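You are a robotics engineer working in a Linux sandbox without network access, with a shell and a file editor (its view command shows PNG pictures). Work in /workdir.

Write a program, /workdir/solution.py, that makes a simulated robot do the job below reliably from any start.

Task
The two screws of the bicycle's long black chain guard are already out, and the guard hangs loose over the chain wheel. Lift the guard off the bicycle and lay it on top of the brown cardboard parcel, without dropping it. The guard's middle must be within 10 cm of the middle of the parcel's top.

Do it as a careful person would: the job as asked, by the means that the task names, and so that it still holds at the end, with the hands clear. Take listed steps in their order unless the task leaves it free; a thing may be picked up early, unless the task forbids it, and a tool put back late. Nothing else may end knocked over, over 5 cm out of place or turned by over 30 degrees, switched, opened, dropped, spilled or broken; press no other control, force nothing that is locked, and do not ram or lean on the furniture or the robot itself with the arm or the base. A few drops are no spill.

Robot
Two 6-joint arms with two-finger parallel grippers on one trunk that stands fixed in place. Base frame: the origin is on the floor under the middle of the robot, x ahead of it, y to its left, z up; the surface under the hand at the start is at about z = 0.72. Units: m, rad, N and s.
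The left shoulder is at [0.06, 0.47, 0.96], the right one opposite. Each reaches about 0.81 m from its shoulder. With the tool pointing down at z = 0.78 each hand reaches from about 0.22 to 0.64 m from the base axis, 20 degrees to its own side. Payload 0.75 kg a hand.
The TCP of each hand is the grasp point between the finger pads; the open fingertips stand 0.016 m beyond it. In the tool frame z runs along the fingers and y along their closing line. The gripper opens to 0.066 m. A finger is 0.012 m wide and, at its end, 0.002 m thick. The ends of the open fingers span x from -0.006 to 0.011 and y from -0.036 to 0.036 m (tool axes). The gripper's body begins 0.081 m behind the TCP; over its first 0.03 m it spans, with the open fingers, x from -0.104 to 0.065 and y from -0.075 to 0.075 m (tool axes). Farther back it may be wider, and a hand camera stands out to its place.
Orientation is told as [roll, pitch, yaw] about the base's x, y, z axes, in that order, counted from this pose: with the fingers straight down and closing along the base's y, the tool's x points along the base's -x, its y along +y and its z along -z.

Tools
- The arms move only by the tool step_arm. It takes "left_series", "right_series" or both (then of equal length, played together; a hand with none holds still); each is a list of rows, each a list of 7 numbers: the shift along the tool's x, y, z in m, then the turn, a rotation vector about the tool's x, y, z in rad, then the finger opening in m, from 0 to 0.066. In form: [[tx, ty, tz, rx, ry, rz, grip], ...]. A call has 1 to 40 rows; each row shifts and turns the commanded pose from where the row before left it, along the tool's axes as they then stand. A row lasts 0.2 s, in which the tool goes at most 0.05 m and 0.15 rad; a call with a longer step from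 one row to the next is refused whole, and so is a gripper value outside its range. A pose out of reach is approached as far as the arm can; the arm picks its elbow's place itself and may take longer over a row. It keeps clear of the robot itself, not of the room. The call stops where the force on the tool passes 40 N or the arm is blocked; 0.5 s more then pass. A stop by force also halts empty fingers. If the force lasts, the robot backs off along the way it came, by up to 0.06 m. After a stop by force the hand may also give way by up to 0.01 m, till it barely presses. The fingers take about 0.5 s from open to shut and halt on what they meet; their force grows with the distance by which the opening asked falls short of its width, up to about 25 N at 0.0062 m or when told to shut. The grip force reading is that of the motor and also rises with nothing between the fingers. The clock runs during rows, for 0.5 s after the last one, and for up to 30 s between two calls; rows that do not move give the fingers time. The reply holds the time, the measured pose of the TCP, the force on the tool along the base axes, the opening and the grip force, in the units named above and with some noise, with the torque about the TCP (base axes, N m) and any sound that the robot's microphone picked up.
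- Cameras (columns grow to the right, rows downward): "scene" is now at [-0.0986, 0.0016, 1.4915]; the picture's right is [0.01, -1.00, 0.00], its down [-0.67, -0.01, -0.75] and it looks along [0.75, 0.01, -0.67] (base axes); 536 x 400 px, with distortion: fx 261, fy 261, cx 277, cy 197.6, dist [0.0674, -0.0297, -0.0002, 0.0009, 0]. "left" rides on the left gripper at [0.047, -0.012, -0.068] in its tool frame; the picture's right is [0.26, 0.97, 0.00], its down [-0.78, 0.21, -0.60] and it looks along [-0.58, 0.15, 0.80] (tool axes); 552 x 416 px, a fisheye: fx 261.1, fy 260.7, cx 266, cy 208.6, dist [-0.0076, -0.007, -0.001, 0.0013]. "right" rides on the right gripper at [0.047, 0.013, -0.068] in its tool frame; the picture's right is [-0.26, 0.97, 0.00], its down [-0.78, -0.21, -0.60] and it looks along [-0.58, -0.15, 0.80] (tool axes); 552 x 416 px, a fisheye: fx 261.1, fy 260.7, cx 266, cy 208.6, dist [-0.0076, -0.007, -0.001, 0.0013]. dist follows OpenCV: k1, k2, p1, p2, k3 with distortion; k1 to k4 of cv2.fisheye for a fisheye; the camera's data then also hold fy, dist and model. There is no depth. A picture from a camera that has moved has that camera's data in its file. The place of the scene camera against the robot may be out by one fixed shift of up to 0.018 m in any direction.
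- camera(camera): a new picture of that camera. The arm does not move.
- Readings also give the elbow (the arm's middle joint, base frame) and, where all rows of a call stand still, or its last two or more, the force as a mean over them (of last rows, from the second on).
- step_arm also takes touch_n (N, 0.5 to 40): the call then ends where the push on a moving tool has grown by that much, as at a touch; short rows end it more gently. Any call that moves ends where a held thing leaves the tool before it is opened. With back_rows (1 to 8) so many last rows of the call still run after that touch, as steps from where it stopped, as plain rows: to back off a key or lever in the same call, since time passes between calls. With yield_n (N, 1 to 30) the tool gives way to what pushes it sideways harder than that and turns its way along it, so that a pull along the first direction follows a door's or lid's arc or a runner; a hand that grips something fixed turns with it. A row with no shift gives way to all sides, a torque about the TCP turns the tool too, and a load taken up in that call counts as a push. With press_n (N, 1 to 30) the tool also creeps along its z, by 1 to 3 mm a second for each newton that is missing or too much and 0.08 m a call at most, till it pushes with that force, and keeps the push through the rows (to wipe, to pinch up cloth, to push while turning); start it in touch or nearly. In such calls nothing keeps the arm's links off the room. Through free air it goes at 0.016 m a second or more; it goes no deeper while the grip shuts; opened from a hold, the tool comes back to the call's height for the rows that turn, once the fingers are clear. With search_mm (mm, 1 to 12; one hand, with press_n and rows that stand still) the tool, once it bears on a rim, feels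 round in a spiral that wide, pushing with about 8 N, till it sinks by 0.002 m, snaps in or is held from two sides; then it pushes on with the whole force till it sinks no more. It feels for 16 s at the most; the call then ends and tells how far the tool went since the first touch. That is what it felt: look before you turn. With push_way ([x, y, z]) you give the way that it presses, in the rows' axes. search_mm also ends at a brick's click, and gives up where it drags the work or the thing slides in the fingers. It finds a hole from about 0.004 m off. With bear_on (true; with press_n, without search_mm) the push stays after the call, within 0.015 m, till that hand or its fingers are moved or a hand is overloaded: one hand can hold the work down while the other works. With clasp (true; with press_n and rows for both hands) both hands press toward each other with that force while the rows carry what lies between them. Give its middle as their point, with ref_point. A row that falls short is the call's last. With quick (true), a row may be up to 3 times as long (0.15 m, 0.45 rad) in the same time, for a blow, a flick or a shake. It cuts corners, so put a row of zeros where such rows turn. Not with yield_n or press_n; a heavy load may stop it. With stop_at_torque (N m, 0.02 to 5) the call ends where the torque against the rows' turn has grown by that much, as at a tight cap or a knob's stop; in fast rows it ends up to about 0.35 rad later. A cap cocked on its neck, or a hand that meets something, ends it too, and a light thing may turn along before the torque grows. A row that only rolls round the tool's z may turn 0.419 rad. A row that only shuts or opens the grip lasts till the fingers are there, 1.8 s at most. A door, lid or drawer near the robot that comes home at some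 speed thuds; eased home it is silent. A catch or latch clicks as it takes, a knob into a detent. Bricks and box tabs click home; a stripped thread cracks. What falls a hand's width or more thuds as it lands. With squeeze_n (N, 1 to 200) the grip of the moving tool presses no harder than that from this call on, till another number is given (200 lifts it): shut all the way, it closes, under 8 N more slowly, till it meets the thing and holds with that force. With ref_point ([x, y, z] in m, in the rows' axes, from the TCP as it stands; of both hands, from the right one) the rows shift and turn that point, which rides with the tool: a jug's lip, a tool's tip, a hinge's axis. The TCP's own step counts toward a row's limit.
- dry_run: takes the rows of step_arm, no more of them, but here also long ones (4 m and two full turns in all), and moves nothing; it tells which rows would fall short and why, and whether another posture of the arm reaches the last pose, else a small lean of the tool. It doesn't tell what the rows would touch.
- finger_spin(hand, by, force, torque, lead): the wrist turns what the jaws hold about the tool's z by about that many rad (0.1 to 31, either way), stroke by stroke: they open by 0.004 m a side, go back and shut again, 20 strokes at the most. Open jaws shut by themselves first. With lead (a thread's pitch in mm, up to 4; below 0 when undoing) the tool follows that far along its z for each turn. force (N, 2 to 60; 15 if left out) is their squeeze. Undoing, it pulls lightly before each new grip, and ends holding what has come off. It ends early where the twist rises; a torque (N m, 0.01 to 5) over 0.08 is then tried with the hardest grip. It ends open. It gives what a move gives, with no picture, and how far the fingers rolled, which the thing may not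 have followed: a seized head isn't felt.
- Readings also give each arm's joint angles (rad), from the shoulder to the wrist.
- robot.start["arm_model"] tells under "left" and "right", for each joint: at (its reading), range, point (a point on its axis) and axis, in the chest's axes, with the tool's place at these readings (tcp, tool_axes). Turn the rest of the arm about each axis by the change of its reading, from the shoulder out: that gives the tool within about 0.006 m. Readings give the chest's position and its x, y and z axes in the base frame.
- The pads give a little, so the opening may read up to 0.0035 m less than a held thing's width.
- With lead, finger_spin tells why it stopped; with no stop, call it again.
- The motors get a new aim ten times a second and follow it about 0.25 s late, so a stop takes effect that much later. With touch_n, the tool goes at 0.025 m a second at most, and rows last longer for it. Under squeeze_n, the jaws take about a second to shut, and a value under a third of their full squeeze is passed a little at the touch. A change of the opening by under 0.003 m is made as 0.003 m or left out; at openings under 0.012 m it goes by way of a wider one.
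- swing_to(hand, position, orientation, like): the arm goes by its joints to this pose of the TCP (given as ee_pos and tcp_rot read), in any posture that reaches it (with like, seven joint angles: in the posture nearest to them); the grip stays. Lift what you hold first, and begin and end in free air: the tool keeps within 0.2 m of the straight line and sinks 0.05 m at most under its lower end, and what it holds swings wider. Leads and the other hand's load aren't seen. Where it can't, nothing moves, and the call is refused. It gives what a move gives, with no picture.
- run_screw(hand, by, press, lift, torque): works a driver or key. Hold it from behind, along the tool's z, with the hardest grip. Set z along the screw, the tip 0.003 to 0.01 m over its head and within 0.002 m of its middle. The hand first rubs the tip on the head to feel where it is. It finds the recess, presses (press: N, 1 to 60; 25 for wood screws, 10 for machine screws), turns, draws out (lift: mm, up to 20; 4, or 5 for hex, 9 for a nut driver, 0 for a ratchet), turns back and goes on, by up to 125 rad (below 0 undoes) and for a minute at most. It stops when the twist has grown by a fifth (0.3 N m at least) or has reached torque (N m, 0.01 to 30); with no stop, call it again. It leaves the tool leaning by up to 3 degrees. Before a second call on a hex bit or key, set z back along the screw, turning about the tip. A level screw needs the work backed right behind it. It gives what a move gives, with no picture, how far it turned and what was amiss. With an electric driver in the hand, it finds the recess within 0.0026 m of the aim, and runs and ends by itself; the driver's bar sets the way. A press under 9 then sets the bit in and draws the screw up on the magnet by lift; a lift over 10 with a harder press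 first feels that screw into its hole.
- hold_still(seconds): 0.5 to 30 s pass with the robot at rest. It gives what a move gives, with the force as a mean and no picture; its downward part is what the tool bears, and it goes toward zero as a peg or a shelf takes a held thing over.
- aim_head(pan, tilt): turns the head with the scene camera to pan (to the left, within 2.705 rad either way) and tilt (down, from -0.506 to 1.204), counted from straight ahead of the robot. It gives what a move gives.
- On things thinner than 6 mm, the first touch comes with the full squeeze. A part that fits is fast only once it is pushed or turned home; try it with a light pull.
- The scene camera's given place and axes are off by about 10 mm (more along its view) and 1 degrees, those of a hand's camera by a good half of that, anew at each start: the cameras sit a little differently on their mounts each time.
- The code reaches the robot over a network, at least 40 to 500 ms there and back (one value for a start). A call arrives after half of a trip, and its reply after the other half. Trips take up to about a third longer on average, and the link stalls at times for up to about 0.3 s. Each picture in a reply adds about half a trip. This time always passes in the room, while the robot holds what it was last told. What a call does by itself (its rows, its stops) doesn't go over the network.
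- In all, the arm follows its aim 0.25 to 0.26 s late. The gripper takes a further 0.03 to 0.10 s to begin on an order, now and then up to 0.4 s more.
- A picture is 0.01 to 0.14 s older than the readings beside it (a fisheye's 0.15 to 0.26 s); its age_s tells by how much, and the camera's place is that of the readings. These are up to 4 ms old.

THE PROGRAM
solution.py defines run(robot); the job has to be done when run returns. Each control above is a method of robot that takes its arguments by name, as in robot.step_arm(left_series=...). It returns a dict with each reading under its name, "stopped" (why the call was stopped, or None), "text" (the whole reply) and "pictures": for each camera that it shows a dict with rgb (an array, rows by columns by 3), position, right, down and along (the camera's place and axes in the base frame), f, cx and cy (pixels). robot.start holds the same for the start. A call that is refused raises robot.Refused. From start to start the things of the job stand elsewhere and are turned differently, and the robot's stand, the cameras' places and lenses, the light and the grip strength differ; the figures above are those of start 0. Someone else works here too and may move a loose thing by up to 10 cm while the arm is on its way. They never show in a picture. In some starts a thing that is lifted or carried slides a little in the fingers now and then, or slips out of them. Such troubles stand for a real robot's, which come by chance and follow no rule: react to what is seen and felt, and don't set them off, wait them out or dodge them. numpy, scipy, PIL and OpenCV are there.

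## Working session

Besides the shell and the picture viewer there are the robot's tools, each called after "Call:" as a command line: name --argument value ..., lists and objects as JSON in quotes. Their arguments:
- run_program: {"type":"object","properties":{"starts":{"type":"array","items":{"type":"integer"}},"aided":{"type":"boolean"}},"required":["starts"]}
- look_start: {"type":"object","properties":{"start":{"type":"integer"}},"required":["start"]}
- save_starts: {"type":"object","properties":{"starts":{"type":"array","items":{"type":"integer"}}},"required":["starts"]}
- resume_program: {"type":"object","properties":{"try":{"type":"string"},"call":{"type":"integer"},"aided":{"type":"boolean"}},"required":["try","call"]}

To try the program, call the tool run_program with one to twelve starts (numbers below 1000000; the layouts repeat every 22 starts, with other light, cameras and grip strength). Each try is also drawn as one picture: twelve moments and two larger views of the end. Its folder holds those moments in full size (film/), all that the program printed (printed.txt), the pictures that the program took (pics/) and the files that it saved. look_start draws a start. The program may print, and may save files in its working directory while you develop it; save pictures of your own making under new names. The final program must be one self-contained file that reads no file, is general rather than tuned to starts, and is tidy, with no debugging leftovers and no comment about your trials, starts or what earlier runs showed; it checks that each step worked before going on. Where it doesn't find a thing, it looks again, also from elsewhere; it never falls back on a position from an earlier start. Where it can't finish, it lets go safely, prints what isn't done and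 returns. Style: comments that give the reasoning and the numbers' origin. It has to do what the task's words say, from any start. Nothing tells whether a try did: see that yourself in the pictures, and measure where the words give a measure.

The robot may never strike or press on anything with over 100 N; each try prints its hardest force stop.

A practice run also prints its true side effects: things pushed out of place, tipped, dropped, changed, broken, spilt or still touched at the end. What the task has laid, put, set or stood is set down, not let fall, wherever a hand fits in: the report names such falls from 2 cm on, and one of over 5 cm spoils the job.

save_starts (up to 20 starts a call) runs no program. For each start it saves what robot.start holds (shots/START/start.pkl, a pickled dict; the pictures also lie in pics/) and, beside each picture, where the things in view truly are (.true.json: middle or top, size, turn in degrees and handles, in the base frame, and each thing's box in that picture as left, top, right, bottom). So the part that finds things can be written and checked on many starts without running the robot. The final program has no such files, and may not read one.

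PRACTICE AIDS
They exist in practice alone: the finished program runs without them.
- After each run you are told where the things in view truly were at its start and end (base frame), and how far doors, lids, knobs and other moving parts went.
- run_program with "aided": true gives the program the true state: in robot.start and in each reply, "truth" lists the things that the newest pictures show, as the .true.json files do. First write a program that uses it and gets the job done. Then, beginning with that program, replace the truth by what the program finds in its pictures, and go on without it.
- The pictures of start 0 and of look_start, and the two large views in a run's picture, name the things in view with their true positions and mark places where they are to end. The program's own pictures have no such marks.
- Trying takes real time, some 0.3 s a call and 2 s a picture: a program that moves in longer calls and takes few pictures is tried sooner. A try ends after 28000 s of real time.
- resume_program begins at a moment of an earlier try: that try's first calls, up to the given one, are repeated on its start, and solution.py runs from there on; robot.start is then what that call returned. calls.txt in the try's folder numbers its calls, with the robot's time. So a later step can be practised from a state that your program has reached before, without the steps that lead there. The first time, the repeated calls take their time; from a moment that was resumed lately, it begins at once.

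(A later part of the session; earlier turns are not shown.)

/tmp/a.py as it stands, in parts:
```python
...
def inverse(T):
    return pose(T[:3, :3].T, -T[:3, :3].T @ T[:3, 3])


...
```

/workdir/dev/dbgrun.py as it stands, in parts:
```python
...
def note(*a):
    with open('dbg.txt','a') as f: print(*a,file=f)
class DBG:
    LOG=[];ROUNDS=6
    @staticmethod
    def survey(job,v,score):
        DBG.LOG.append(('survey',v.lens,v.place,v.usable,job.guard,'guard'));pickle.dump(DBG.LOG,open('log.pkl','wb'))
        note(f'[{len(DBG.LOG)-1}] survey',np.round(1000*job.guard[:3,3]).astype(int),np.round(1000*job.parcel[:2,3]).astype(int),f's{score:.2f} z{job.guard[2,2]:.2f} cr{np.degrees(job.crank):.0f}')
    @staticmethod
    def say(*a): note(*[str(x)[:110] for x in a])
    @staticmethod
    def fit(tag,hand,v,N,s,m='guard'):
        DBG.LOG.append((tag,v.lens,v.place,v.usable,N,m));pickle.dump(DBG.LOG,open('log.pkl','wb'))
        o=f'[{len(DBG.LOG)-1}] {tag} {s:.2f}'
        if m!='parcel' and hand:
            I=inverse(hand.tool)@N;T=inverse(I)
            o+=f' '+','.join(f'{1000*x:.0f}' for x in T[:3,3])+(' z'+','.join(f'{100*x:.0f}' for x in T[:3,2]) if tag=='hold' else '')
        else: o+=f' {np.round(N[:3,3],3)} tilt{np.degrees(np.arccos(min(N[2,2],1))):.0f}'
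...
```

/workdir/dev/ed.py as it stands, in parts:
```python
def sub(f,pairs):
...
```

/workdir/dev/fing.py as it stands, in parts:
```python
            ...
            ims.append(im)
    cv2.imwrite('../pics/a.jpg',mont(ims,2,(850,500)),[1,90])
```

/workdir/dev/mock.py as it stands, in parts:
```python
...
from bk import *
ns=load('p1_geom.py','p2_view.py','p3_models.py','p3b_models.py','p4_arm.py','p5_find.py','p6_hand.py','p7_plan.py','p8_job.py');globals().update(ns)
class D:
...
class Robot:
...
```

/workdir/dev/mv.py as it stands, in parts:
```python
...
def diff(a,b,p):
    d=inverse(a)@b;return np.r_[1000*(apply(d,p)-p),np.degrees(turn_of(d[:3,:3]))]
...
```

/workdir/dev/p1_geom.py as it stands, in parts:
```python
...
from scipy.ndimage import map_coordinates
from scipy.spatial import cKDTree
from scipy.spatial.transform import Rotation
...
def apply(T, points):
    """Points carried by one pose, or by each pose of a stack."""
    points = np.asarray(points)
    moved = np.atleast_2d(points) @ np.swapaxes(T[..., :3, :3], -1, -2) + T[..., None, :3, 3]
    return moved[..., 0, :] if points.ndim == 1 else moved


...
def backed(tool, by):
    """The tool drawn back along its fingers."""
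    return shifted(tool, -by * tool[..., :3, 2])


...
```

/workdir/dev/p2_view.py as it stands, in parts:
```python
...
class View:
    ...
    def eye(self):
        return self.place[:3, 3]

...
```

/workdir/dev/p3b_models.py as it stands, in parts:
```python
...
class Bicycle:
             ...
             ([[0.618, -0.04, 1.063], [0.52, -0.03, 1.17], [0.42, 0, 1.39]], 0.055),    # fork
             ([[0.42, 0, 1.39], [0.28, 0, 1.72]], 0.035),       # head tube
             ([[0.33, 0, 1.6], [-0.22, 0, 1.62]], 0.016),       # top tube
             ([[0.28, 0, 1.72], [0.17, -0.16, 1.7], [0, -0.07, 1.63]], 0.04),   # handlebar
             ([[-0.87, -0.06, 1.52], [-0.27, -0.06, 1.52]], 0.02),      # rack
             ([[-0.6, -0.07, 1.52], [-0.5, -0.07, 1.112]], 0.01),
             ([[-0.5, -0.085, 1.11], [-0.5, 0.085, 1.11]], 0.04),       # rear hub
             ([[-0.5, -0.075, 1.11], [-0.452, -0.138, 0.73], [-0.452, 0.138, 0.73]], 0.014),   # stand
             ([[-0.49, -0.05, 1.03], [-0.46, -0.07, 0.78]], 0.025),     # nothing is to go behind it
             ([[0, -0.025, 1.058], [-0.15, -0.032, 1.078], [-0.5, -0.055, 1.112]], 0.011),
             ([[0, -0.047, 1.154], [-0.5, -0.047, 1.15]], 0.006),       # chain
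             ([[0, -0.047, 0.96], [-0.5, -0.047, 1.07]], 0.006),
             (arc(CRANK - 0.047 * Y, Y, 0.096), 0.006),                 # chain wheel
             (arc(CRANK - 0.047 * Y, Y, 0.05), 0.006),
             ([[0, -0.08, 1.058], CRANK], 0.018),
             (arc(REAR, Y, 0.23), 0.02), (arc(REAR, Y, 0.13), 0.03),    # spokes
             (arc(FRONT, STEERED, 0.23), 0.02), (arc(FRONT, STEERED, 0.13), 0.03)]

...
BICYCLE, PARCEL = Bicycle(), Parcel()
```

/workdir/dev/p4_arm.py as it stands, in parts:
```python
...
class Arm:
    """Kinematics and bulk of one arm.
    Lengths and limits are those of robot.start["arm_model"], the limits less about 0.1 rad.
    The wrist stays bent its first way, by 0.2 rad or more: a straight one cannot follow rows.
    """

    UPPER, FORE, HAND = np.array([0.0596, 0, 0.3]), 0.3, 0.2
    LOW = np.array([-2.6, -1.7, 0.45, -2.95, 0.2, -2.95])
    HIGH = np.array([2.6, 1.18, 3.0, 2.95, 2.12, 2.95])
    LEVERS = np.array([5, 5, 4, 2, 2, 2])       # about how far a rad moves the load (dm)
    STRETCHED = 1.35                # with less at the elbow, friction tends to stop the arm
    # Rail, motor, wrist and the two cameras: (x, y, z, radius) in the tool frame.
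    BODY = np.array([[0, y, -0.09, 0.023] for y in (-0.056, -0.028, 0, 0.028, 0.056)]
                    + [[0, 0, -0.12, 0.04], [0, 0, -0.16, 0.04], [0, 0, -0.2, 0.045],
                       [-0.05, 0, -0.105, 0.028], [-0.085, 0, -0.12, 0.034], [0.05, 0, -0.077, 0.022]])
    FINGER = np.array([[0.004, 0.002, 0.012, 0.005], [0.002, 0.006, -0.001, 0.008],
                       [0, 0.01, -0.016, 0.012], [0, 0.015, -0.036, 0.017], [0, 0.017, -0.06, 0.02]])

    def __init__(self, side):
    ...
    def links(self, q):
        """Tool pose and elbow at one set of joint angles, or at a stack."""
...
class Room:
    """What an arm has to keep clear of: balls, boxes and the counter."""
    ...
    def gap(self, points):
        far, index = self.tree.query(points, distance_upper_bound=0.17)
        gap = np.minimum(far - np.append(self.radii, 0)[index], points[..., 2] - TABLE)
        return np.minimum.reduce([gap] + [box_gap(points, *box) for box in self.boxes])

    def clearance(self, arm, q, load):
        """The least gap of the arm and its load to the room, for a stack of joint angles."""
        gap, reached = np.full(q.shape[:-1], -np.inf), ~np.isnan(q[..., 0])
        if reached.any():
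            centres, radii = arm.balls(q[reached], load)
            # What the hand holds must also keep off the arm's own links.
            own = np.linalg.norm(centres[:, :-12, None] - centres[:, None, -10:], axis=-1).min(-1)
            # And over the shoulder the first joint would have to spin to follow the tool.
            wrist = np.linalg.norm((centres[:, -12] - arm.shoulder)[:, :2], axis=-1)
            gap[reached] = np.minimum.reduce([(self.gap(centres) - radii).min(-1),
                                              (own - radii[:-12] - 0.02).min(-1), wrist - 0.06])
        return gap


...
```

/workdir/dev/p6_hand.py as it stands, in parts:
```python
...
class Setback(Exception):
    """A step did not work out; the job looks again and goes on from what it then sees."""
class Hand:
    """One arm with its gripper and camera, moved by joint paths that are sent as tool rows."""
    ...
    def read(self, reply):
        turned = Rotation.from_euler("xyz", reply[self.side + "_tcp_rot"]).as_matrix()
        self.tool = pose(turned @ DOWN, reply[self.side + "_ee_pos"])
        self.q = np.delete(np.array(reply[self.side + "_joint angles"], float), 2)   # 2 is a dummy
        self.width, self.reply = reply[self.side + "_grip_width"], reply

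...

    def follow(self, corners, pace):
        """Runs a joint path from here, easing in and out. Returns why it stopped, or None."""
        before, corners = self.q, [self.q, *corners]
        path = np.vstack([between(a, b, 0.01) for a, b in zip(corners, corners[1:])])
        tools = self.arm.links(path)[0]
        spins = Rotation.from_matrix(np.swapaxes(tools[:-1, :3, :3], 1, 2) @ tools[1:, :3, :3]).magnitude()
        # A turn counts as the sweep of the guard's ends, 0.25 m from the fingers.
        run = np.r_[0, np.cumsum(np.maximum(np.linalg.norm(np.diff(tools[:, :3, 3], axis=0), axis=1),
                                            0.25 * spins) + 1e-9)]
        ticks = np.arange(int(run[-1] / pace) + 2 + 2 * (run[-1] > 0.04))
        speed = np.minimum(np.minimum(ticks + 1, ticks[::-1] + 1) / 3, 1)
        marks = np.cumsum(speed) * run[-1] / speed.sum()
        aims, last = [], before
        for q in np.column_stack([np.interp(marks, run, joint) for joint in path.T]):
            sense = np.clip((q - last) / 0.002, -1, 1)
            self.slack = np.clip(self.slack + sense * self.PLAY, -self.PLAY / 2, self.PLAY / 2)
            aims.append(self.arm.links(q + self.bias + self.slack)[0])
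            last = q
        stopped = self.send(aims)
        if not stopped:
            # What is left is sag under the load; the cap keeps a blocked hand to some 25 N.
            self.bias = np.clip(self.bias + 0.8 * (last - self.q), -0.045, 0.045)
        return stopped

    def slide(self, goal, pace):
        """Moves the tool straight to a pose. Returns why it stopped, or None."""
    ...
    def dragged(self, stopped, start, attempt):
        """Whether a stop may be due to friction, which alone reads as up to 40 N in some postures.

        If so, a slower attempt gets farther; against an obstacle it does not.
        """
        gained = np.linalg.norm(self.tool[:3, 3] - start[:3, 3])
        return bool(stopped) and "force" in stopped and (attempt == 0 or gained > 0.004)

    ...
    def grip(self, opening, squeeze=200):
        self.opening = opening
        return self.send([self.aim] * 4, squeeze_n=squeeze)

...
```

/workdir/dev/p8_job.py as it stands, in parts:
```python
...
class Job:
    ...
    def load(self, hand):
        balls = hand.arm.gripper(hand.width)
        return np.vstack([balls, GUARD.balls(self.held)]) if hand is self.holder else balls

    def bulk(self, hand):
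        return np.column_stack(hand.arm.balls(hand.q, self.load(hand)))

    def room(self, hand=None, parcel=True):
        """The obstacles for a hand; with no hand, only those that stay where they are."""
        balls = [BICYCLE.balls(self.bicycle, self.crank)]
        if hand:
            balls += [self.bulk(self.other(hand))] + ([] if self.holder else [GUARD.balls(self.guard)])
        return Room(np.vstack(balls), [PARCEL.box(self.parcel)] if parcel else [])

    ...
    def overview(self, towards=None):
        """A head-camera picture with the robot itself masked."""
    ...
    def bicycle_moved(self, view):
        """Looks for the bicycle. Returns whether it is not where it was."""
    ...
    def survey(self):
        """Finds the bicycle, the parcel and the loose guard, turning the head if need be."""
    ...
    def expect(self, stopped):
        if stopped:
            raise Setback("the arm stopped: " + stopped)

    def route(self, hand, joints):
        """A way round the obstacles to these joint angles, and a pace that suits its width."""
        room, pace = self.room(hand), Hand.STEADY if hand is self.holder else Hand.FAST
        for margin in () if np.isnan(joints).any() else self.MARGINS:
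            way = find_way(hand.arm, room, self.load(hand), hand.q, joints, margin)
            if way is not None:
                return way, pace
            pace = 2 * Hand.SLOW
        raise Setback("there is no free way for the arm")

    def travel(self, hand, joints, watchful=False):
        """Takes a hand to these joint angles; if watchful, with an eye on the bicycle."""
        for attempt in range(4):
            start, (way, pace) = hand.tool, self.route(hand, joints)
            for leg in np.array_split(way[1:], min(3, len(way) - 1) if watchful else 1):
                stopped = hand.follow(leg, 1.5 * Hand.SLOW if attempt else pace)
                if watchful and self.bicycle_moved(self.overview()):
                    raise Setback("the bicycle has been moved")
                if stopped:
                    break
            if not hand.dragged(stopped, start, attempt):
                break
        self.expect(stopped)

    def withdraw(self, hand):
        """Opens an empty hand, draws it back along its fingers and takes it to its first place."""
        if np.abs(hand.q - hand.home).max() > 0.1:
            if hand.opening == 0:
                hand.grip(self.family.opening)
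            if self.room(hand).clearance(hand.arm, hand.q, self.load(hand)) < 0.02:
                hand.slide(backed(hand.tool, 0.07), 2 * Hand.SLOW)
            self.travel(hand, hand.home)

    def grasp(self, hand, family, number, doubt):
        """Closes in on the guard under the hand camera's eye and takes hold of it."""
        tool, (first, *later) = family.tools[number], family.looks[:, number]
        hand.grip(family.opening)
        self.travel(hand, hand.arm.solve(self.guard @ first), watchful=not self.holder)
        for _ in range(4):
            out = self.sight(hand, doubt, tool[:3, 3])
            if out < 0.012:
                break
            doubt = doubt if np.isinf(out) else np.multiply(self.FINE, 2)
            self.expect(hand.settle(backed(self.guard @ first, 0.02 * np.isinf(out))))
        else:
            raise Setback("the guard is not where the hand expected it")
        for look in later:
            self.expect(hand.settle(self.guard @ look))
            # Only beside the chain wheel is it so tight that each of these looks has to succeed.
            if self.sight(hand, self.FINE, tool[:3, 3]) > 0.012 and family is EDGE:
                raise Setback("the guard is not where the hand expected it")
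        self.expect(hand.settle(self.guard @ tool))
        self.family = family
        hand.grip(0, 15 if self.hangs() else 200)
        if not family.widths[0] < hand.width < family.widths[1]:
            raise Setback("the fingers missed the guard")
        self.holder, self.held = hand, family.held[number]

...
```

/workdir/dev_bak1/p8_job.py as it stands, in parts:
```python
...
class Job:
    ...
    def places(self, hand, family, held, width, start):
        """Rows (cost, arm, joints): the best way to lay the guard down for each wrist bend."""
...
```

View /workdir/runs/042_start293/film.png

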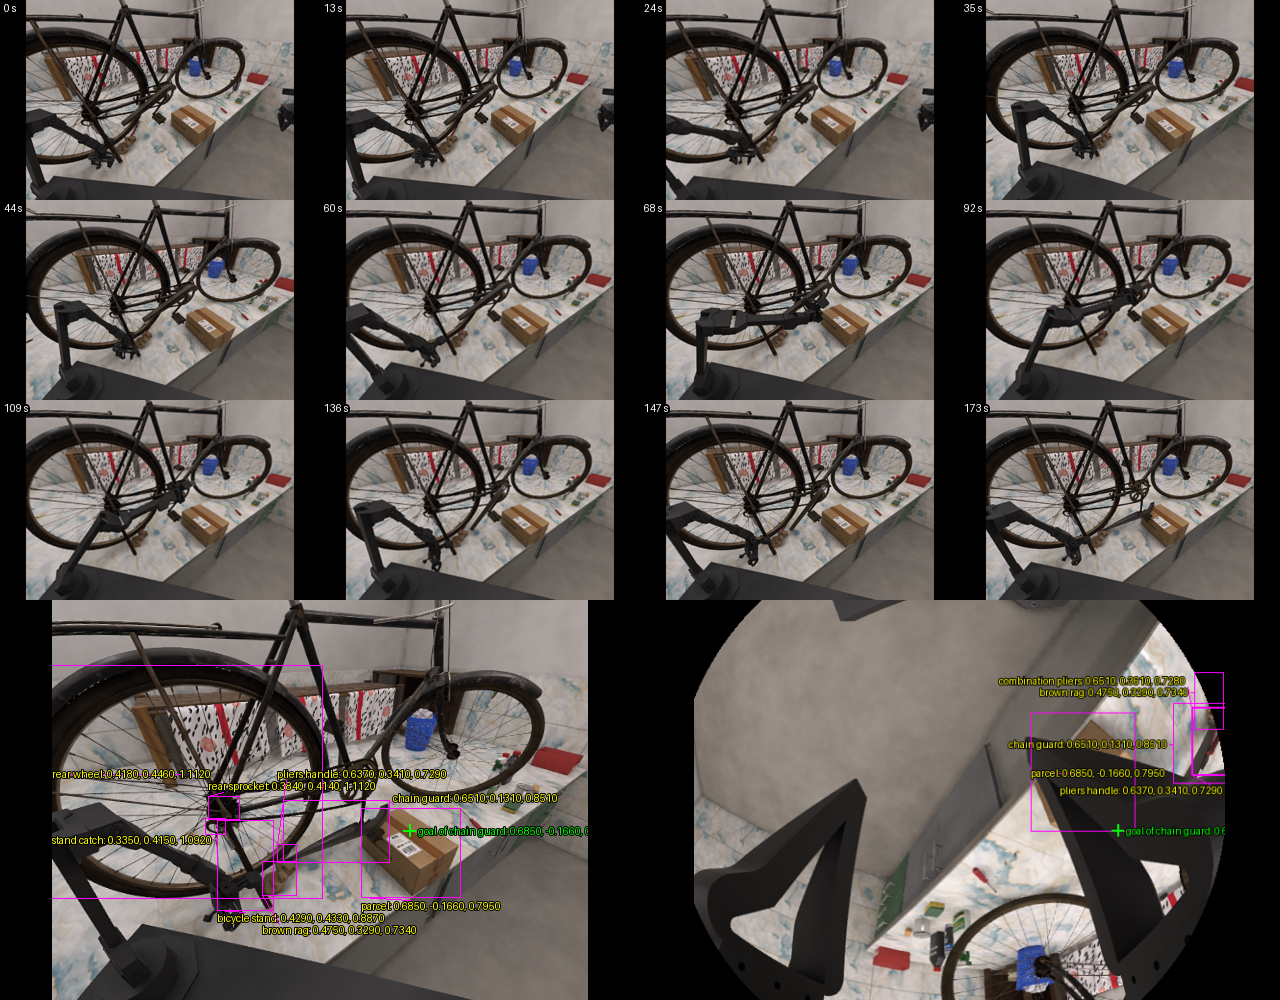

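View /workdir/runs/043_start7/pics/000_scene.png

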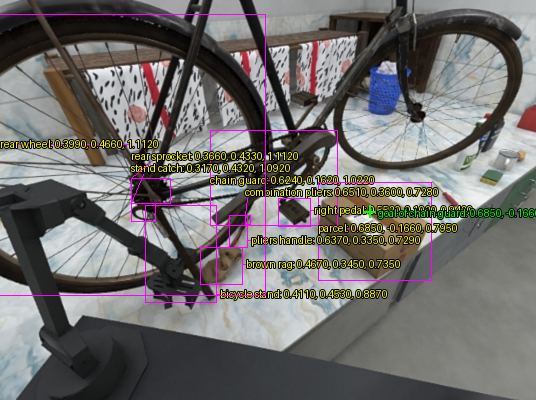

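View /workdir/runs/043_start7/pics/000_left.png

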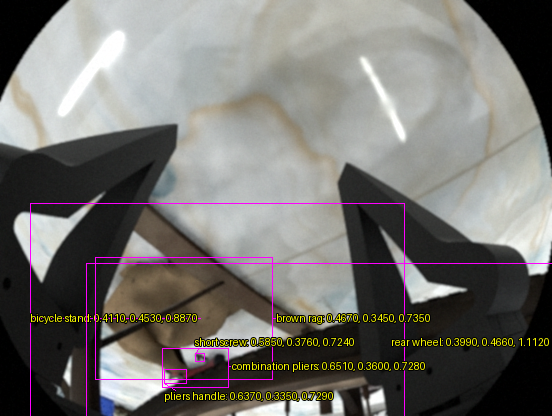

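```bash
cd /workdir/dev; cat bk.py data.py | head -80; cat > l7.py <<'EOF'
from mock import *
import matplotlib
EOF
python3 -c "import matplotlib" ; python3 - <<'EOF'
import pickle,numpy as np
for n in range(22):
    s=pickle.load(open(f'/workdir/shots/{n}/start.pkl','rb'))
    print(n,s['left_ee_pos'],s['right_ee_pos'])
EOF
```

```text
from data import *
import json,sys
def truth(s):
    T={t['name']:t for c in ('left','right','scene') for t in json.load(open(f'../shots/{s}/pics/000_{c}.true.json'))['things']}
    return T
def bikepose(s):
    t=truth(s)
    if s%22==8: y=np.array([.7071,-.7071,0]);x=np.cross(y,Z);return pose(np.c_[x,y,Z],np.array([.493,-.494,0])+.013*y)
    for n,o,sg in (('rear wheel',(-.5,0),1),('rear sprocket',(-.5,0),1),('pedal crank',(0,0),1),('right pedal',(-.135,0),1)):
        if n in t:
            y=unit(t[n]['axis']);x=np.cross(y,Z);return pose(np.c_[x,y,Z],np.array(t[n]['pivot'])*[1,1,0]-o[0]*x)
    print(s,t.keys())
def ring(c,axis,r,a0=0,a1=360,n=24):
    axis=unit(axis);u=unit(np.cross(axis,Z));v=np.cross(u,axis);a=np.radians(np.linspace(a0,a1,n+1))[:,None]
    return np.array(c)+r*(np.cos(a)*u+np.sin(a)*v)
def scene(s): return View(pickle.load(open(f'../shots/{s}/start.pkl','rb'))['pictures']['scene'])
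if __name__=='__main__':
    ims=[]
    for s in (19,8,7,5):
        v=scene(s);B=bikepose(s);im=draw(v,[],s=1.6,mask=False)
        for x in np.arange(-.9,1.01,.1):
            P=v.project(apply(B,np.c_[np.full(20,x),np.zeros(20),np.linspace(.8,1.7,20)]))*1.6
            cv2.polylines(im,[np.int32(P)],False,(0,200,0) if abs(round(x*10))%5 else (0,0,255),1,cv2.LINE_AA)
        for z in np.arange(.8,1.71,.1):
            P=v.project(apply(B,np.c_[np.linspace(-.9,1,20),np.zeros(20),np.full(20,z)]))*1.6
            cv2.polylines(im,[np.int32(P)],False,(0,200,0) if abs(round(z*10))%5 else (0,0,255),1,cv2.LINE_AA)
        ims.append(im)
    save(mont(ims,2))
from dbg import *
globals().update(load('p1_geom.py','p2_view.py','p3_models.py','p3b_models.py','p4_arm.py','p5_find.py','p6_hand.py','p7_plan.py'))
from fing import mount
MOUNT={h:mount(h) for h in HANDS}
def gpose(tilt=106,yaw=-92,exz=.418,c=(.605,.323,1.022)):
    ex=np.r_[np.sqrt(1-exz**2)*np.array([np.cos(np.radians(yaw)),np.sin(np.radians(yaw))]),exz]
    h=unit(np.cross(ex,[0,0,1]));u=np.cross(h,ex);s=np.cos(np.radians(tilt))/u[2];ez=h*np.sqrt(1-s*s)+u*s
    return pose(np.c_[ex,np.cross(ez,ex),ez],c)
def calib(start,h):
    v=View(pickle.load(open(f'../shots/{start}/start.pkl','rb'))['pictures'][h]);v.place=MOUNT[h]
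    T,s=align(v,Fingers(.066),np.eye(4),[.005,.004,.005,.006,.006,.006],v.eye,swarm=800);return inverse(T)@MOUNT[h]
def handview(p,h,M,w=.066):
    v=View(p);tool=v.place@inverse(MOUNT[h]);v.place=tool@M;v.tool=tool
    for P in Fingers(w).hulls(): v.hide(apply(tool,P),5)
    return v
def pics(run): return [(c,p) for r in pickle.load(open(f'../runs/{run}/log.pkl','rb')) for c,p in r['pictures'].items()]
def runpic(run,name):
    import json,glob
    d=glob.glob(f'../runs/{run}*/pics')[0];j=json.load(open(f'{d}/{name}.json'));j['rgb']=cv2.imread(f'{d}/{name}.png')[...,::-1]
    if 'fx' in j: j['f']=j['fx']
    return j
0 [0.3003, 0.4698, 1.1579] [0.3003, -0.47, 1.1584]
1 [0.3001, 0.47, 1.1576] [0.3007, -0.4698, 1.1577]
2 [0.3001, 0.4696, 1.158] [0.3005, -0.4704, 1.1585]
3 [0.3004, 0.4703, 1.1584] [0.3004, -0.4696, 1.1582]
4 [0.3002, 0.4699, 1.1577] [0.3008, -0.4699, 1.1582]
5 [0.3001, 0.4699, 1.1582] [0.3003, -0.4704, 1.1584]
6 [0.3005, 0.4697, 1.1583] [0.3001, -0.4697, 1.1586]
7 [0.2894, 0.4121, 0.7583] [0.3002, -0.4697, 1.1586]
8 [0.3004, 0.4704, 1.1585] [0.3, -0.4695, 1.1579]
9 [0.3, 0.4696, 1.1584] [0.3006, -0.4698, 1.1582]
10 [0.3005, 0.4698, 1.1582] [0.3007, -0.4697, 1.1579]
11 [0.3007, 0.4698, 1.1574] [0.3006, -0.4702, 1.1581]
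12 [0.3001, 0.4704, 1.1583] [0.301, -0.4695, 1.158]
13 [0.3003, 0.4703, 1.1584] [0.3005, -0.4697, 1.1582]
14 [0.3003, 0.4704, 1.1578] [0.3002, -0.4698, 1.1582]
15 [0.2997, 0.4701, 1.1585] [0.3003, -0.4704, 1.1584]
16 [0.3006, 0.4704, 1.1581] [0.3006, -0.4703, 1.1581]
17 [0.3004, 0.4702, 1.158] [0.3004, -0.47, 1.1579]
18 [0.3005, 0.4701, 1.158] [0.3007, -0.4701, 1.1582]
19 [0.3004, 0.4697, 1.158] [0.3006, -0.4698, 1.1586]
20 [0.3003, 0.4704, 1.1582] [0.3001, -0.4698, 1.1585]
21 [0.3002, 0.4697, 1.1583] [0.3004, -0.4701, 1.1585]Traceback (most recent call last):
  File "<string>", line 1, in <module>
    import matplotlib
ModuleNotFoundError: No module named 'matplotlib'
```

```bash
cd /workdir/dev; cat > pl.py <<'EOF'
from mock import *
def panel(sets,ax,lim,S=900):
    (a0,a1),(b0,b1)=lim;W,H=int((a1-a0)*S),int((b1-b0)*S);im=np.full((H,W,3),255,np.uint8)
    P=lambda p:(int((p@ax[0]-a0)*S),int((b1-p@ax[1])*S))
    for x in np.arange(np.ceil(a0*10)/10,a1,.1): cv2.line(im,(int((x-a0)*S),0),(int((x-a0)*S),H),(225,225,225));cv2.putText(im,f'{x:.1f}',(int((x-a0)*S),H-3),0,.35,(0,0,0))
    for y in np.arange(np.ceil(b0*10)/10,b1,.1): cv2.line(im,(0,int((b1-y)*S)),(W,int((b1-y)*S)),(225,225,225));cv2.putText(im,f'{y:.1f}',(0,int((b1-y)*S)),0,.35,(0,0,0))
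    for balls,col in sets:
        for b in balls: cv2.circle(im,P(b[:3]),max(1,int(b[3]*S)),col,1,cv2.LINE_AA)
    return im
def boxballs(T,half):
    c=np.array(list(product((-1,1),repeat=3)))*half;o=[]
    for a in c:
        for b in c:
            if (a!=b).sum()==1: o.append(np.linspace(a,b,60))
    p=apply(T,np.vstack(o));return np.c_[p,np.zeros(len(p))]
if __name__=='__main__':
    rb=Robot(7);job=ns['Job'](rb);job.survey();h=job.hands[0];room=job.room(h)
    print('clear',room.clearance(h.arm,h.q[None],job.load(h)))
    c,r=h.arm.balls(h.q,job.load(h));print(np.round(1000*(room.gap(c)-r)).astype(int))
    B=BICYCLE.balls(job.bicycle,job.crank)[::4];Bi=inverse(job.bicycle);tr=lambda b:np.c_[apply(Bi,b[:,:3]),b[:,3]]
    sets=[(tr(B),(120,120,120)),(tr(job.bulk(h)),(0,0,255)),(tr(boxballs(*Room.TRUNK[0])),(255,0,0)),(tr(np.r_[h.arm.shoulder,.05][None]),(0,150,0))]
    ims=[panel(sets,(X,Y),((-.95,-.2),(-.5,.15))),panel(sets,(X,Z),((-.95,-.2),(.7,1.35))),panel(sets,(Y,Z),((-.5,.15),(.7,1.35)))]
    ims=[cv2.resize(i,(int(i.shape[1]*560/i.shape[0]),560)) for i in ims]
    cv2.imwrite('../pics/a.jpg',np.hstack(ims));print(job.bicycle.round(3))
EOF
OMP_NUM_THREADS=1 python3 pl.py
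```

```text
clear [-0.03854912]
[ 21  31  39  28  28  21  29  19   8   3  -3   8  29  36  32   7   1 -10
 -28 -39  67   4  16  31  16  57  65  73  98 221 181 142 102]
[[ 0.717  0.698  0.     0.742]
 [-0.698  0.717  0.     0.113]
 [ 0.     0.     1.     0.   ]
 [ 0.     0.     0.     1.   ]]
```

View /workdir/pics/a.jpg

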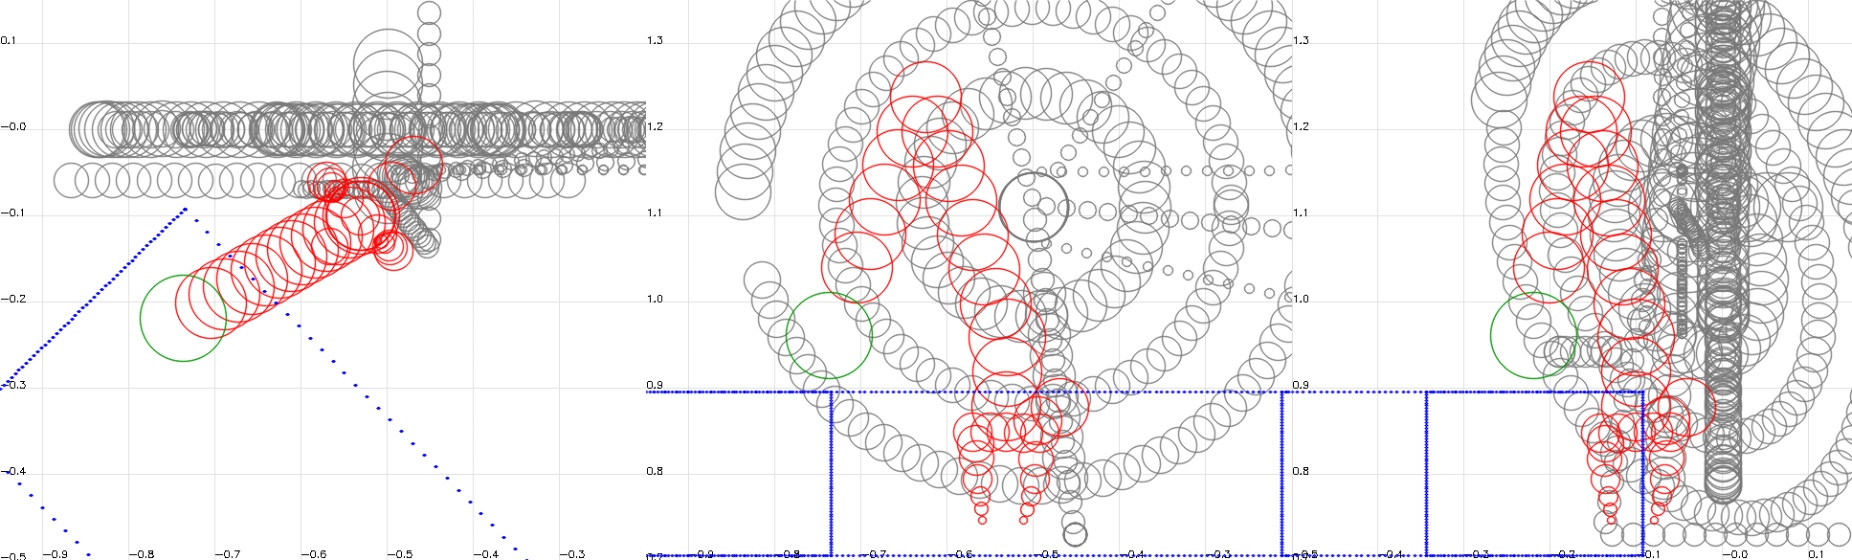

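```bash
cd /workdir; for d in runs/*_start7 runs/*_start271 runs/*_start139 runs/*_start29 runs/*_start51 runs/*_start73; do [ -f $d/dbg.txt ] && echo $d && cut -c1-150 $d/dbg.txt; done; cat dev/p3_models.py | sed -n 45,124p
```

```text
runs/039_start271
[0] survey [ 638  159 1028] [ 705 -173]
pick left 24 [5.5]
[1] see 0.85 7,104,115
[2] see 0.87 -7,97,97
[3] see 0.73 14,87,24
[4] see 0.77 34,62,14
 [  0   1 -11] [0 1 1] w39
 [ -1  -4 -11] [ 1  1 -1] w36
 [-3 -2  9] [-1 -1  0] w31
 [-1  0  2] [-1  0  0] w31
 [ 4  2 -2] [0 0 0] w31
[5] hold 0.69 44,58,1 z45,-89,-9
[6] parcel 1.00 [ 0.69  -0.151  0.87 ] tilt0
costs inf 3.6
meet 2.1 4 [[0.97, -0.1, -0.22], [0.13, 0.98, 0.14], [0.2, -0.16, 0.97], [0.41, 0.03, 1.2]]
[7] hold 1.00 44,58,2 z86,-47,-20
[8] see 0.24 31,-106,63
[9] see 0.36 18,-159,48
[10] see 0.38 31,-163,56
[11] see 0.26 13,-156,56
SETBACK the guard is not where the hand expected it
[12] hold 1.00 44,58,2 z86,-47,-20
[13] parcel 1.00 [ 0.69  -0.151  0.87 ] tilt0
costs inf 3.6
meet 1.7 4 [[0.57, -0.67, -0.48], [0.46, 0.74, -0.49], [0.68, 0.06, 0.73], [0.35, 0.03, 1.16]]
[14] hold 1.00 44,58,2 z86,-47,-20
[15] see 0.27 25,-118,71
[16] see 0.23 23,-143,83
[17] see 0.21 24,-144,81
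[18] see 0.35 26,-127,109
SETBACK the guard is not where the hand expected it
[19] hold 1.00 44,58,2 z86,-47,-20
[20] parcel 1.00 [ 0.692 -0.15   0.87 ] tilt0
costs inf 3.7
meet 1.6 4 [[0.57, -0.67, -0.48], [0.46, 0.74, -0.49], [0.68, 0.06, 0.73], [0.35, 0.03, 1.16]]
[21] hold 1.00 44,58,2 z86,-47,-20
[22] see 0.29 32,-122,75
[23] see 0.29 28,-147,83
[24] see 0.25 27,-145,83
[25] see 0.27 30,-145,82
SETBACK the guard is not where the hand expected it
[26] hold 1.00 44,58,2 z86,-47,-19
[27] parcel 1.00 [ 0.692 -0.15   0.87 ] tilt0
costs inf 3.7
meet 1.6 4 [[0.57, -0.67, -0.48], [0.46, 0.74, -0.49], [0.68, 0.06, 0.73], [0.35, 0.03, 1.16]]
[28] hold 1.00 44,58,2 z86,-47,-19
[29] see 0.21 23,-118,74
[30] see 0.26 33,-146,84
[31] see 0.26 39,-142,84
[32] see 0.23 35,-147,85
SETBACK the guard is not where the hand expected it
    BELLY = np.array([[0.249, -0.0555], [0.2166, -0.0555], [0.2056, -0.035], [0.19, -0.018],
                      [0.166, -0.0016], [0.145, 0.005], [0.124, 0.006], [0.108, -0.003],
                      [0.094, -0.0204], [0, -0.01], [-0.1, 0.0053], [-0.18, 0.023],
                      [-0.243, 0.0373], [-0.249, 0.044]])

    LOGO = np.array([0.084, 0.0215, FACE])      # a gold hexagon, 22 x 16 mm, beside the lettering

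    def __init__(self, lit=False, dark=True):
        """`lit`: it hangs upright, so the glossy flange is much brighter than the face.

        `dark`: it looks black, which it does not at the glancing view of the hand that holds it.
        """
        self.lit, self.dark = lit, dark

        def left_of(points, ahead):
            return np.cross(Z, ahead)

        def at(line, z):
            return np.column_stack([line, np.full(len(line), z)])

        self.bend = edge_strip(at(self.BACK, self.FACE - self.ROUND), left_of, 0.002)
        self.bend[:, 0] -= self.ROUND * self.bend[:, 2]         # the axis of the rounded corner
        self.sheet = np.concatenate([
            edge_strip(at(self.BACK, self.RIM), -Z, 0.002),
            edge_strip(at(self.BELLY, self.FACE), left_of, 0.002)] + [
            edge_strip([[*end, self.RIM], [*end, self.FACE - self.ROUND]], -Y, 0.002)
            for end in self.BACK[[0, -1]]])
        sixths = np.radians(np.arange(0, 361, 60))
        hexagon = self.LOGO[:2] + np.column_stack([0.011 * np.cos(sixths), 0.009 * np.sin(sixths)])
        self.print = np.concatenate([edge_strip(at(line, self.FACE), left_of, 0.001) for line in (
            hexagon, [[0.066, 0.029], [-0.006, 0.029]], [[0.007, 0.0135], [0.054, 0.0135]])])
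        self.plate = np.vstack([self.BACK, self.BELLY]).astype(np.float32)
        spine = self.bend[5::12]
        self.inside = np.vstack([spine[:, 0] - 0.004 * spine[:, 2] + self.ROUND * Z,
                                 spine[4:, 0] - 0.024 * spine[4:, 2] + self.ROUND * Z])
        self.body = np.vstack([self.sheet[::5, 0], self.bend[::5, 0], self.inside])

    def balls(self, T):
        """Rows (x, y, z, radius) that cover the guard at T."""
        points = apply(T, self.body[::3])
        return np.column_stack([points, np.full(len(points), 0.005)])

    def covered(self, points, eye):
        """Which points the guard's own plate or flange hides from the eye."""
        sight = unit(eye - points)
        run = (self.FACE - points[:, 2]) / sight[:, 2]
        hidden = np.array([r > 0.004 and cv2.pointPolygonTest(self.plate, tuple(p), False) > 0
                           for r, p in zip(run, points[:, :2] + run[:, None] * sight[:, :2])])
        legs, gap = np.diff(self.BACK, axis=0), self.BACK[:-1] - points[:, None, :2]
        cross = sight[:, :1] * legs[:, 1] - sight[:, 1:2] * legs[:, 0] + 1e-12
        run = (gap[..., 0] * legs[:, 1] - gap[..., 1] * legs[:, 0]) / cross
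        share = (gap[..., 0] * sight[:, 1:2] - gap[..., 1] * sight[:, :1]) / cross
        depth = points[:, 2:] + run * sight[:, 2:]
        return hidden | ((run > 0.004) & (share >= 0) & (share <= 1)
                         & (depth > self.RIM) & (depth < self.FACE - self.ROUND)).any(1)

    def edges(self, eye):
        """The edges in sight; the rounded corner counts where it is the silhouette, or lit."""
        centre, ahead, out = np.moveaxis(self.bend, 1, 0)
        sight = eye - centre
        graze = unit(np.cross(ahead, sight))
        graze *= np.sign((graze * (out + Z)).sum(1, keepdims=True))
        flange, face = (sight * out).sum(1) > self.ROUND, eye[2] > self.FACE
        edges = [self.sheet, np.stack([centre + self.ROUND * graze, ahead, graze], 1)[flange != face]]
        for i in np.flatnonzero(np.diff(flange[10:])) + 10:     # where the flange curves out of sight
            top = centre[i] + self.ROUND * out[i]
            edges.append(edge_strip([top, [*top[:2], self.RIM]], out[i], 0.002))
        if self.lit and face:
            edges.append(np.stack([centre + self.ROUND * unit(out + Z), ahead, out - Z], 1)[flange])
        if self.lit and unit(eye - self.LOGO)[2] > 0.2:
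            edges.append(self.print)
        edges = np.concatenate(edges)
        return edges[~self.covered(edges[:, 0], eye)]

    def misfit(self, view, poses):
        cost = view.bright(apply(poses, self.inside)) * self.dark
        if self.lit and unit(apply(inverse(poses[0]), view.eye) - self.LOGO)[2] > 0.2:
            cost -= 0.2 * view.gold[view.cell(view.project(apply(poses, self.LOGO)))]
        return cost
```

```bash
cd /workdir/dev; cp -r /workdir/dev /workdir/dev_bak2 2>/dev/null; cat > e1.py <<'EOF'
from ed import sub
sub('p1_geom.py',[("from scipy.spatial import cKDTree","from scipy.optimize import minimize\nfrom scipy.spatial import cKDTree")])
sub('p3b_models.py',[("             ([[-0.49, -0.05, 1.03], [-0.46, -0.07, 0.78]], 0.025),     # nothing is to go behind it\n","")])
s=open('p4_arm.py').read()
i=s.index("    def clearance(self, arm, q, load):")
s=s[:i]+'''    def gaps(self, arm, q, load):
        """The gaps of all the balls of the arm and its load, for a stack of joint angles."""
        centres, radii = arm.balls(q, load)
        gaps = self.gap(centres) - radii
        # What the hand holds must also keep off the arm's own links.
        own = np.linalg.norm(centres[..., :-12, None, :] - centres[..., None, -10:, :], axis=-1).min(-1)
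        gaps[..., :-12] = np.minimum(gaps[..., :-12], own - radii[:-12] - 0.02)
        # And with the wrist over the shoulder the first joint would have to spin to follow the tool.
        wrist = np.linalg.norm((centres[..., -12, :] - arm.shoulder)[..., :2], axis=-1)
        gaps[..., -12] = np.minimum(gaps[..., -12], wrist - 0.06)
        return gaps

    def clearance(self, arm, q, load):
        """The least of those gaps; minus infinity for a pose that is out of reach."""
        gap, reached = np.full(q.shape[:-1], -np.inf), ~np.isnan(q[..., 0])
        if reached.any():
            gap[reached] = self.gaps(arm, q[reached], load).min(-1)
        return gap


def between(a, b, step=0.03):
    """Joint angles from a to b, both included, at most `step` rad apart."""
    return np.linspace(a, b, int(np.abs(b - a).max() / step) + 2)


def through(corners):
    """Closely spaced joint angles along a path that is given by its corners."""
    return np.vstack([corners[0]] + [between(a, b)[1:] for a, b in zip(corners, corners[1:])])


def eased(arm, room, load, path, count=32):
    """The path pulled taut like a rubber band that everything near it pushes away."""
    run = np.r_[0, np.cumsum(np.linalg.norm(np.diff(path, axis=0) * Arm.LEVERS, axis=1) + 1e-9)]
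    band = np.column_stack([np.interp(np.linspace(0, run[-1], count), run, joint) for joint in path.T])
    probes = 0.002 * np.vstack([np.zeros(6), np.eye(6)])

    def energy(scaled):
        band[1:-1] = scaled.reshape(-1, 6) / Arm.LEVERS
        # The push ends at a gap of 6 cm, and is mainly that of the nearest ball.
        near = np.maximum(1 - room.gaps(arm, band[1:-1, None] + probes, load) / 0.06, 0)
        crowd = (near ** 6).sum(-1) ** 0.5
        legs = np.diff(band, axis=0) * Arm.LEVERS
        slope = (crowd[:, 1:] - crowd[:, :1]) / 0.002 / Arm.LEVERS - 2 * np.diff(legs, axis=0)
        return crowd[:, 0].sum() + (legs ** 2).sum(), slope.ravel()

    limits = np.column_stack([np.minimum(arm.LOW, path.min(0)), np.maximum(arm.HIGH, path.max(0))])
    best = minimize(energy, (band[1:-1] * Arm.LEVERS).ravel(), jac=True, method="L-BFGS-B",
                    bounds=np.tile(limits * Arm.LEVERS[:, None], (count - 2, 1)), options={"maxfun": 50})
    band[1:-1] = best.x.reshape(-1, 6) / Arm.LEVERS
    return through(band)


def find_way(arm, room, load, start, goal, margin):
    """A joint path that keeps `margin` from the room, or None (RRT-connect).

    A ball that is closer than that at an end only has to draw away as the path leaves the end.
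    """
    ends, chance = np.array([start, goal]), np.random.default_rng(0)
    low, high = np.minimum(arm.LOW, ends.min(0)), np.maximum(arm.HIGH, ends.max(0))
    balls, tight = arm.balls(ends, load)[0], room.gaps(arm, ends, load)

    def spare(q):
        away = np.linalg.norm(arm.balls(q, load)[0][:, None] - balls, axis=-1)
        needed = np.minimum(tight, np.maximum(tight.min(1, keepdims=True), 0.005)) - 0.003 + 0.2 * away
        return (room.gaps(arm, q, load) - np.minimum(margin, needed.min(1))).min(-1)

    def grow(tree, aim):
        """Adds a branch towards the aim; a tree is a list of paths from its root."""
        near = min(tree, key=lambda path: np.abs(path[-1] - aim) @ Arm.LEVERS)
        line = between(near[-1], aim)
        reached = np.append(spare(line) >= 0, False).argmin()
        if reached < 2:
            return None
        tree.append(near + [line[reached - 1 if reached == len(line) else reached // 2]])
        return tree[-1]

    trees, found = ([[start]], [[goal]]), [ends] if spare(through(ends)).min() >= 0 else []
    for attempt in range(0 if found else 800):
        side = attempt % 2
        # Aims lie between the ends, or round an outlying twig: that gets out of narrow places.
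        twigs = np.array([path[-1] for path in trees[side]])
        outlying = twigs[(np.abs(twigs - twigs.mean(0)).sum(1) * chance.random(len(twigs))).argmax()]
        middle = outlying if attempt % 6 < 4 else start + chance.random() * (goal - start)
        aims = np.clip(middle + chance.normal(size=(12, 6)) * chance.uniform(0.2, 2) / Arm.LEVERS, low, high)
        one = grow(trees[side], aims[spare(aims).argmax()])
        other = one and grow(trees[1 - side], one[-1])
        if other and np.allclose(one[-1], other[-1]):
            found.append((one + other[-2::-1])[::1 - 2 * side])
            if len(found) == 5:
                break
    if not found:
        return None
    path = through(min(found, key=lambda way: np.abs(np.diff(way, axis=0)).sum()))
    band = eased(arm, room, load, path)
    DBG.way(arm, room, load, path, band, spare(band).min(), margin)
    return band if spare(band).min() > -0.005 else path
'''
open('p4_arm.py','w').write(s)
sub('p6_hand.py',[(('    def follow(self, corners, pace):','        speed = np.minimum('),'''    def follow(self, corners, pace):
        """Runs a joint path from here, easing in and out. Returns why it stopped, or None.

        `pace` is one for the whole path, or one for the leg up to each corner.
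        """
        legs = [between(a, b, 0.01) for a, b in zip([self.q, *corners], corners)]
        path, paces = np.vstack(legs), np.repeat(np.broadcast_to(pace, len(legs)), [len(leg) for leg in legs])
        tools = self.arm.links(path)[0]
        spins = Rotation.from_matrix(np.swapaxes(tools[:-1, :3, :3], 1, 2) @ tools[1:, :3, :3]).magnitude()
        # A turn counts as the sweep of the guard's ends, 0.25 m from the fingers.
        steps = np.maximum(np.linalg.norm(np.diff(tools[:, :3, 3], axis=0), axis=1), 0.25 * spins)
        run = np.r_[0, np.cumsum(steps / paces[1:] + 1e-9)]
        ticks = np.arange(int(run[-1]) + 2 + 2 * (steps.sum() > 0.04))
'''),("aims, last = [], before","aims, last = [], self.q")])
sub('p4_arm.py',[("    STRETCHED = 1.35 ","""    # Folded with the fingers down, as the robot usually waits, or turned aside from there.
    RESTS = np.array([[waist, lean, 1.585, 0, 1.9, 0]
                      for waist in np.arange(-1.2, 1.3, 0.3) for lean in (-0.34, -0.55)])
    STRETCHED = 1.35 """)])
sub('p8_job.py',[(('    def route(self, hand, joints):','    def grasp(self'),'''    def route(self, hand, joints):
        """A way round the obstacles to these joint angles, and paces that suit its width."""
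        room, load = self.room(hand), self.load(hand)
        for margin in () if np.isnan(joints).any() else self.MARGINS:
            way = find_way(hand.arm, room, load, hand.q, joints, margin)
            if way is not None:
                most = Hand.STEADY if hand is self.holder else Hand.FAST
                return way[1:], np.interp(room.clearance(hand.arm, way[1:], load), [0.015, 0.05], [Hand.SLOW, most])
        raise Setback("there is no free way for the arm")

    def travel(self, hand, joints, watchful=False):
        """Takes a hand to these joint angles; if watchful, with an eye on the bicycle."""
        for attempt in range(4):
            start, (way, paces) = hand.tool, self.route(hand, joints)
            for leg in np.array_split(np.arange(len(way)), 3 if watchful else 1):
                stopped = hand.follow(way[leg], 1.5 * Hand.SLOW if attempt else paces[leg])
                if watchful and self.bicycle_moved(self.overview()):
                    raise Setback("the bicycle has been moved")
                if stopped:
                    break
            if not hand.dragged(stopped, start, attempt):
                break
        self.expect(stopped)

    def withdraw(self, hand):
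        """Opens an empty hand, draws it back along its fingers and takes it out of the way."""
        if np.abs(hand.q - hand.home).max() > 0.1:
            if hand.opening == 0:
                hand.grip(self.family.opening)
            room, load = self.room(hand), self.load(hand)
            if room.clearance(hand.arm, hand.q, load) < 0.02:
                hand.slide(backed(hand.tool, 0.07), 2 * Hand.SLOW)
            costs = tight(room.clearance(hand.arm, Arm.RESTS, load), 0, 0.06)
            hand.home = Arm.RESTS[(costs + np.abs(Arm.RESTS[:, :2] - [0, -0.34]).sum(1) / 4).argmin()]
            self.travel(hand, hand.home)

''')])
s=open('dbgrun.py').read()
s+='''    @staticmethod
    def way(arm,room,load,path,band,spare,margin):
        f=lambda p:'/'.join(f'{1000*x:.0f}' for x in np.percentile(room.clearance(arm,p,load),[0,15,50]))
        if margin<.03 or spare<-.005: note(f'way m{margin} {f(path)} -> {f(band)} sp{1000*spare:.0f}')
'''
open('dbgrun.py','w').write(s)
sub('mock.py',[("    @staticmethod\n    def place","""    @staticmethod
    def way(arm,room,load,path,band,spare,margin):
        f=lambda p:'/'.join(f'{1000*x:.0f}' for x in np.percentile(room.clearance(arm,p,load),[0,15]))+f' L{np.linalg.norm(np.diff(p,axis=0)*Arm.LEVERS,axis=1).sum():.0f}'
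        if os.environ.get('W') or margin<.03 or spare<-.005: print(f'(m{1000*margin:.0f} {f(path)} > {f(band)} sp{1000*spare:.0f})',end=' ')
    @staticmethod
    def place""")])
EOF
cat ed.py; python3 e1.py; export OMP_NUM_THREADS=1; W=1 python3 mock.py 7 0 8
```

```text
def sub(f,pairs):
    s=open(f).read()
    for a,b in pairs:
        if isinstance(a,tuple):
            i=s.index(a[0]);j=s.index(a[1],i) if a[1] else len(s);s=s[:i]+b+s[j:]
        else:
            assert a in s,(f,a);s=s.replace(a,b)
    open(f,'w').write(s)
7: pick left E 50 [5.5 6.4] | (m22 -11/4 L29 > -11/17 L16 sp-5) cost inf | meet 2.8 6 [[0.87, 0.13, 0.47], [-0.43, 0.68, 0.59], [-0.24, -0.72, 0.65], [0.39, 0.03, 1.21]] | (m33 24/46 L5 > 24/64 L5 sp3) (m33 62/63 L7 > 62/63 L7 sp29) (m33 34/41 L5 > 39/57 L5 sp6) cost 4.5 | place c4.5 off28 roll140 | (m33 35/64 L20 > 38/57 L6 sp5) place c4.1 off28 roll140 | (m33 35/37 L0 > 35/55 L1 sp3) (m33 56/64 L7 > 56/64 L7 sp23) rows 526 30s
0: pick left E 39 [1.8 1.5 1.9 2.2 1.9] | (m33 62/64 L4 > 62/64 L4 sp29) cost 2.0 | place c2.0 off0 roll35 | (m33 34/45 L10 > 34/52 L6 sp3) place c1.7 off0 roll40 | (m33 36/39 L1 > 36/52 L1 sp3) (m33 37/64 L9 > 42/55 L6 sp9) rows 204 15s
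8: pick right F 76 [11.2  3.2  3.6  4.   3.5  3.3] | (m33 48/50 L4 > 57/57 L4 sp24) cost 3.5 | place c3.5 off28 roll180 | (m33 13/42 L16 > 14/48 L11 sp3) place c2.9 off28 roll180 | (m33 14/14 L0 > 14/21 L4 sp3) (m33 30/61 L24 > 31/52 L7 sp3) rows 220 24s
```

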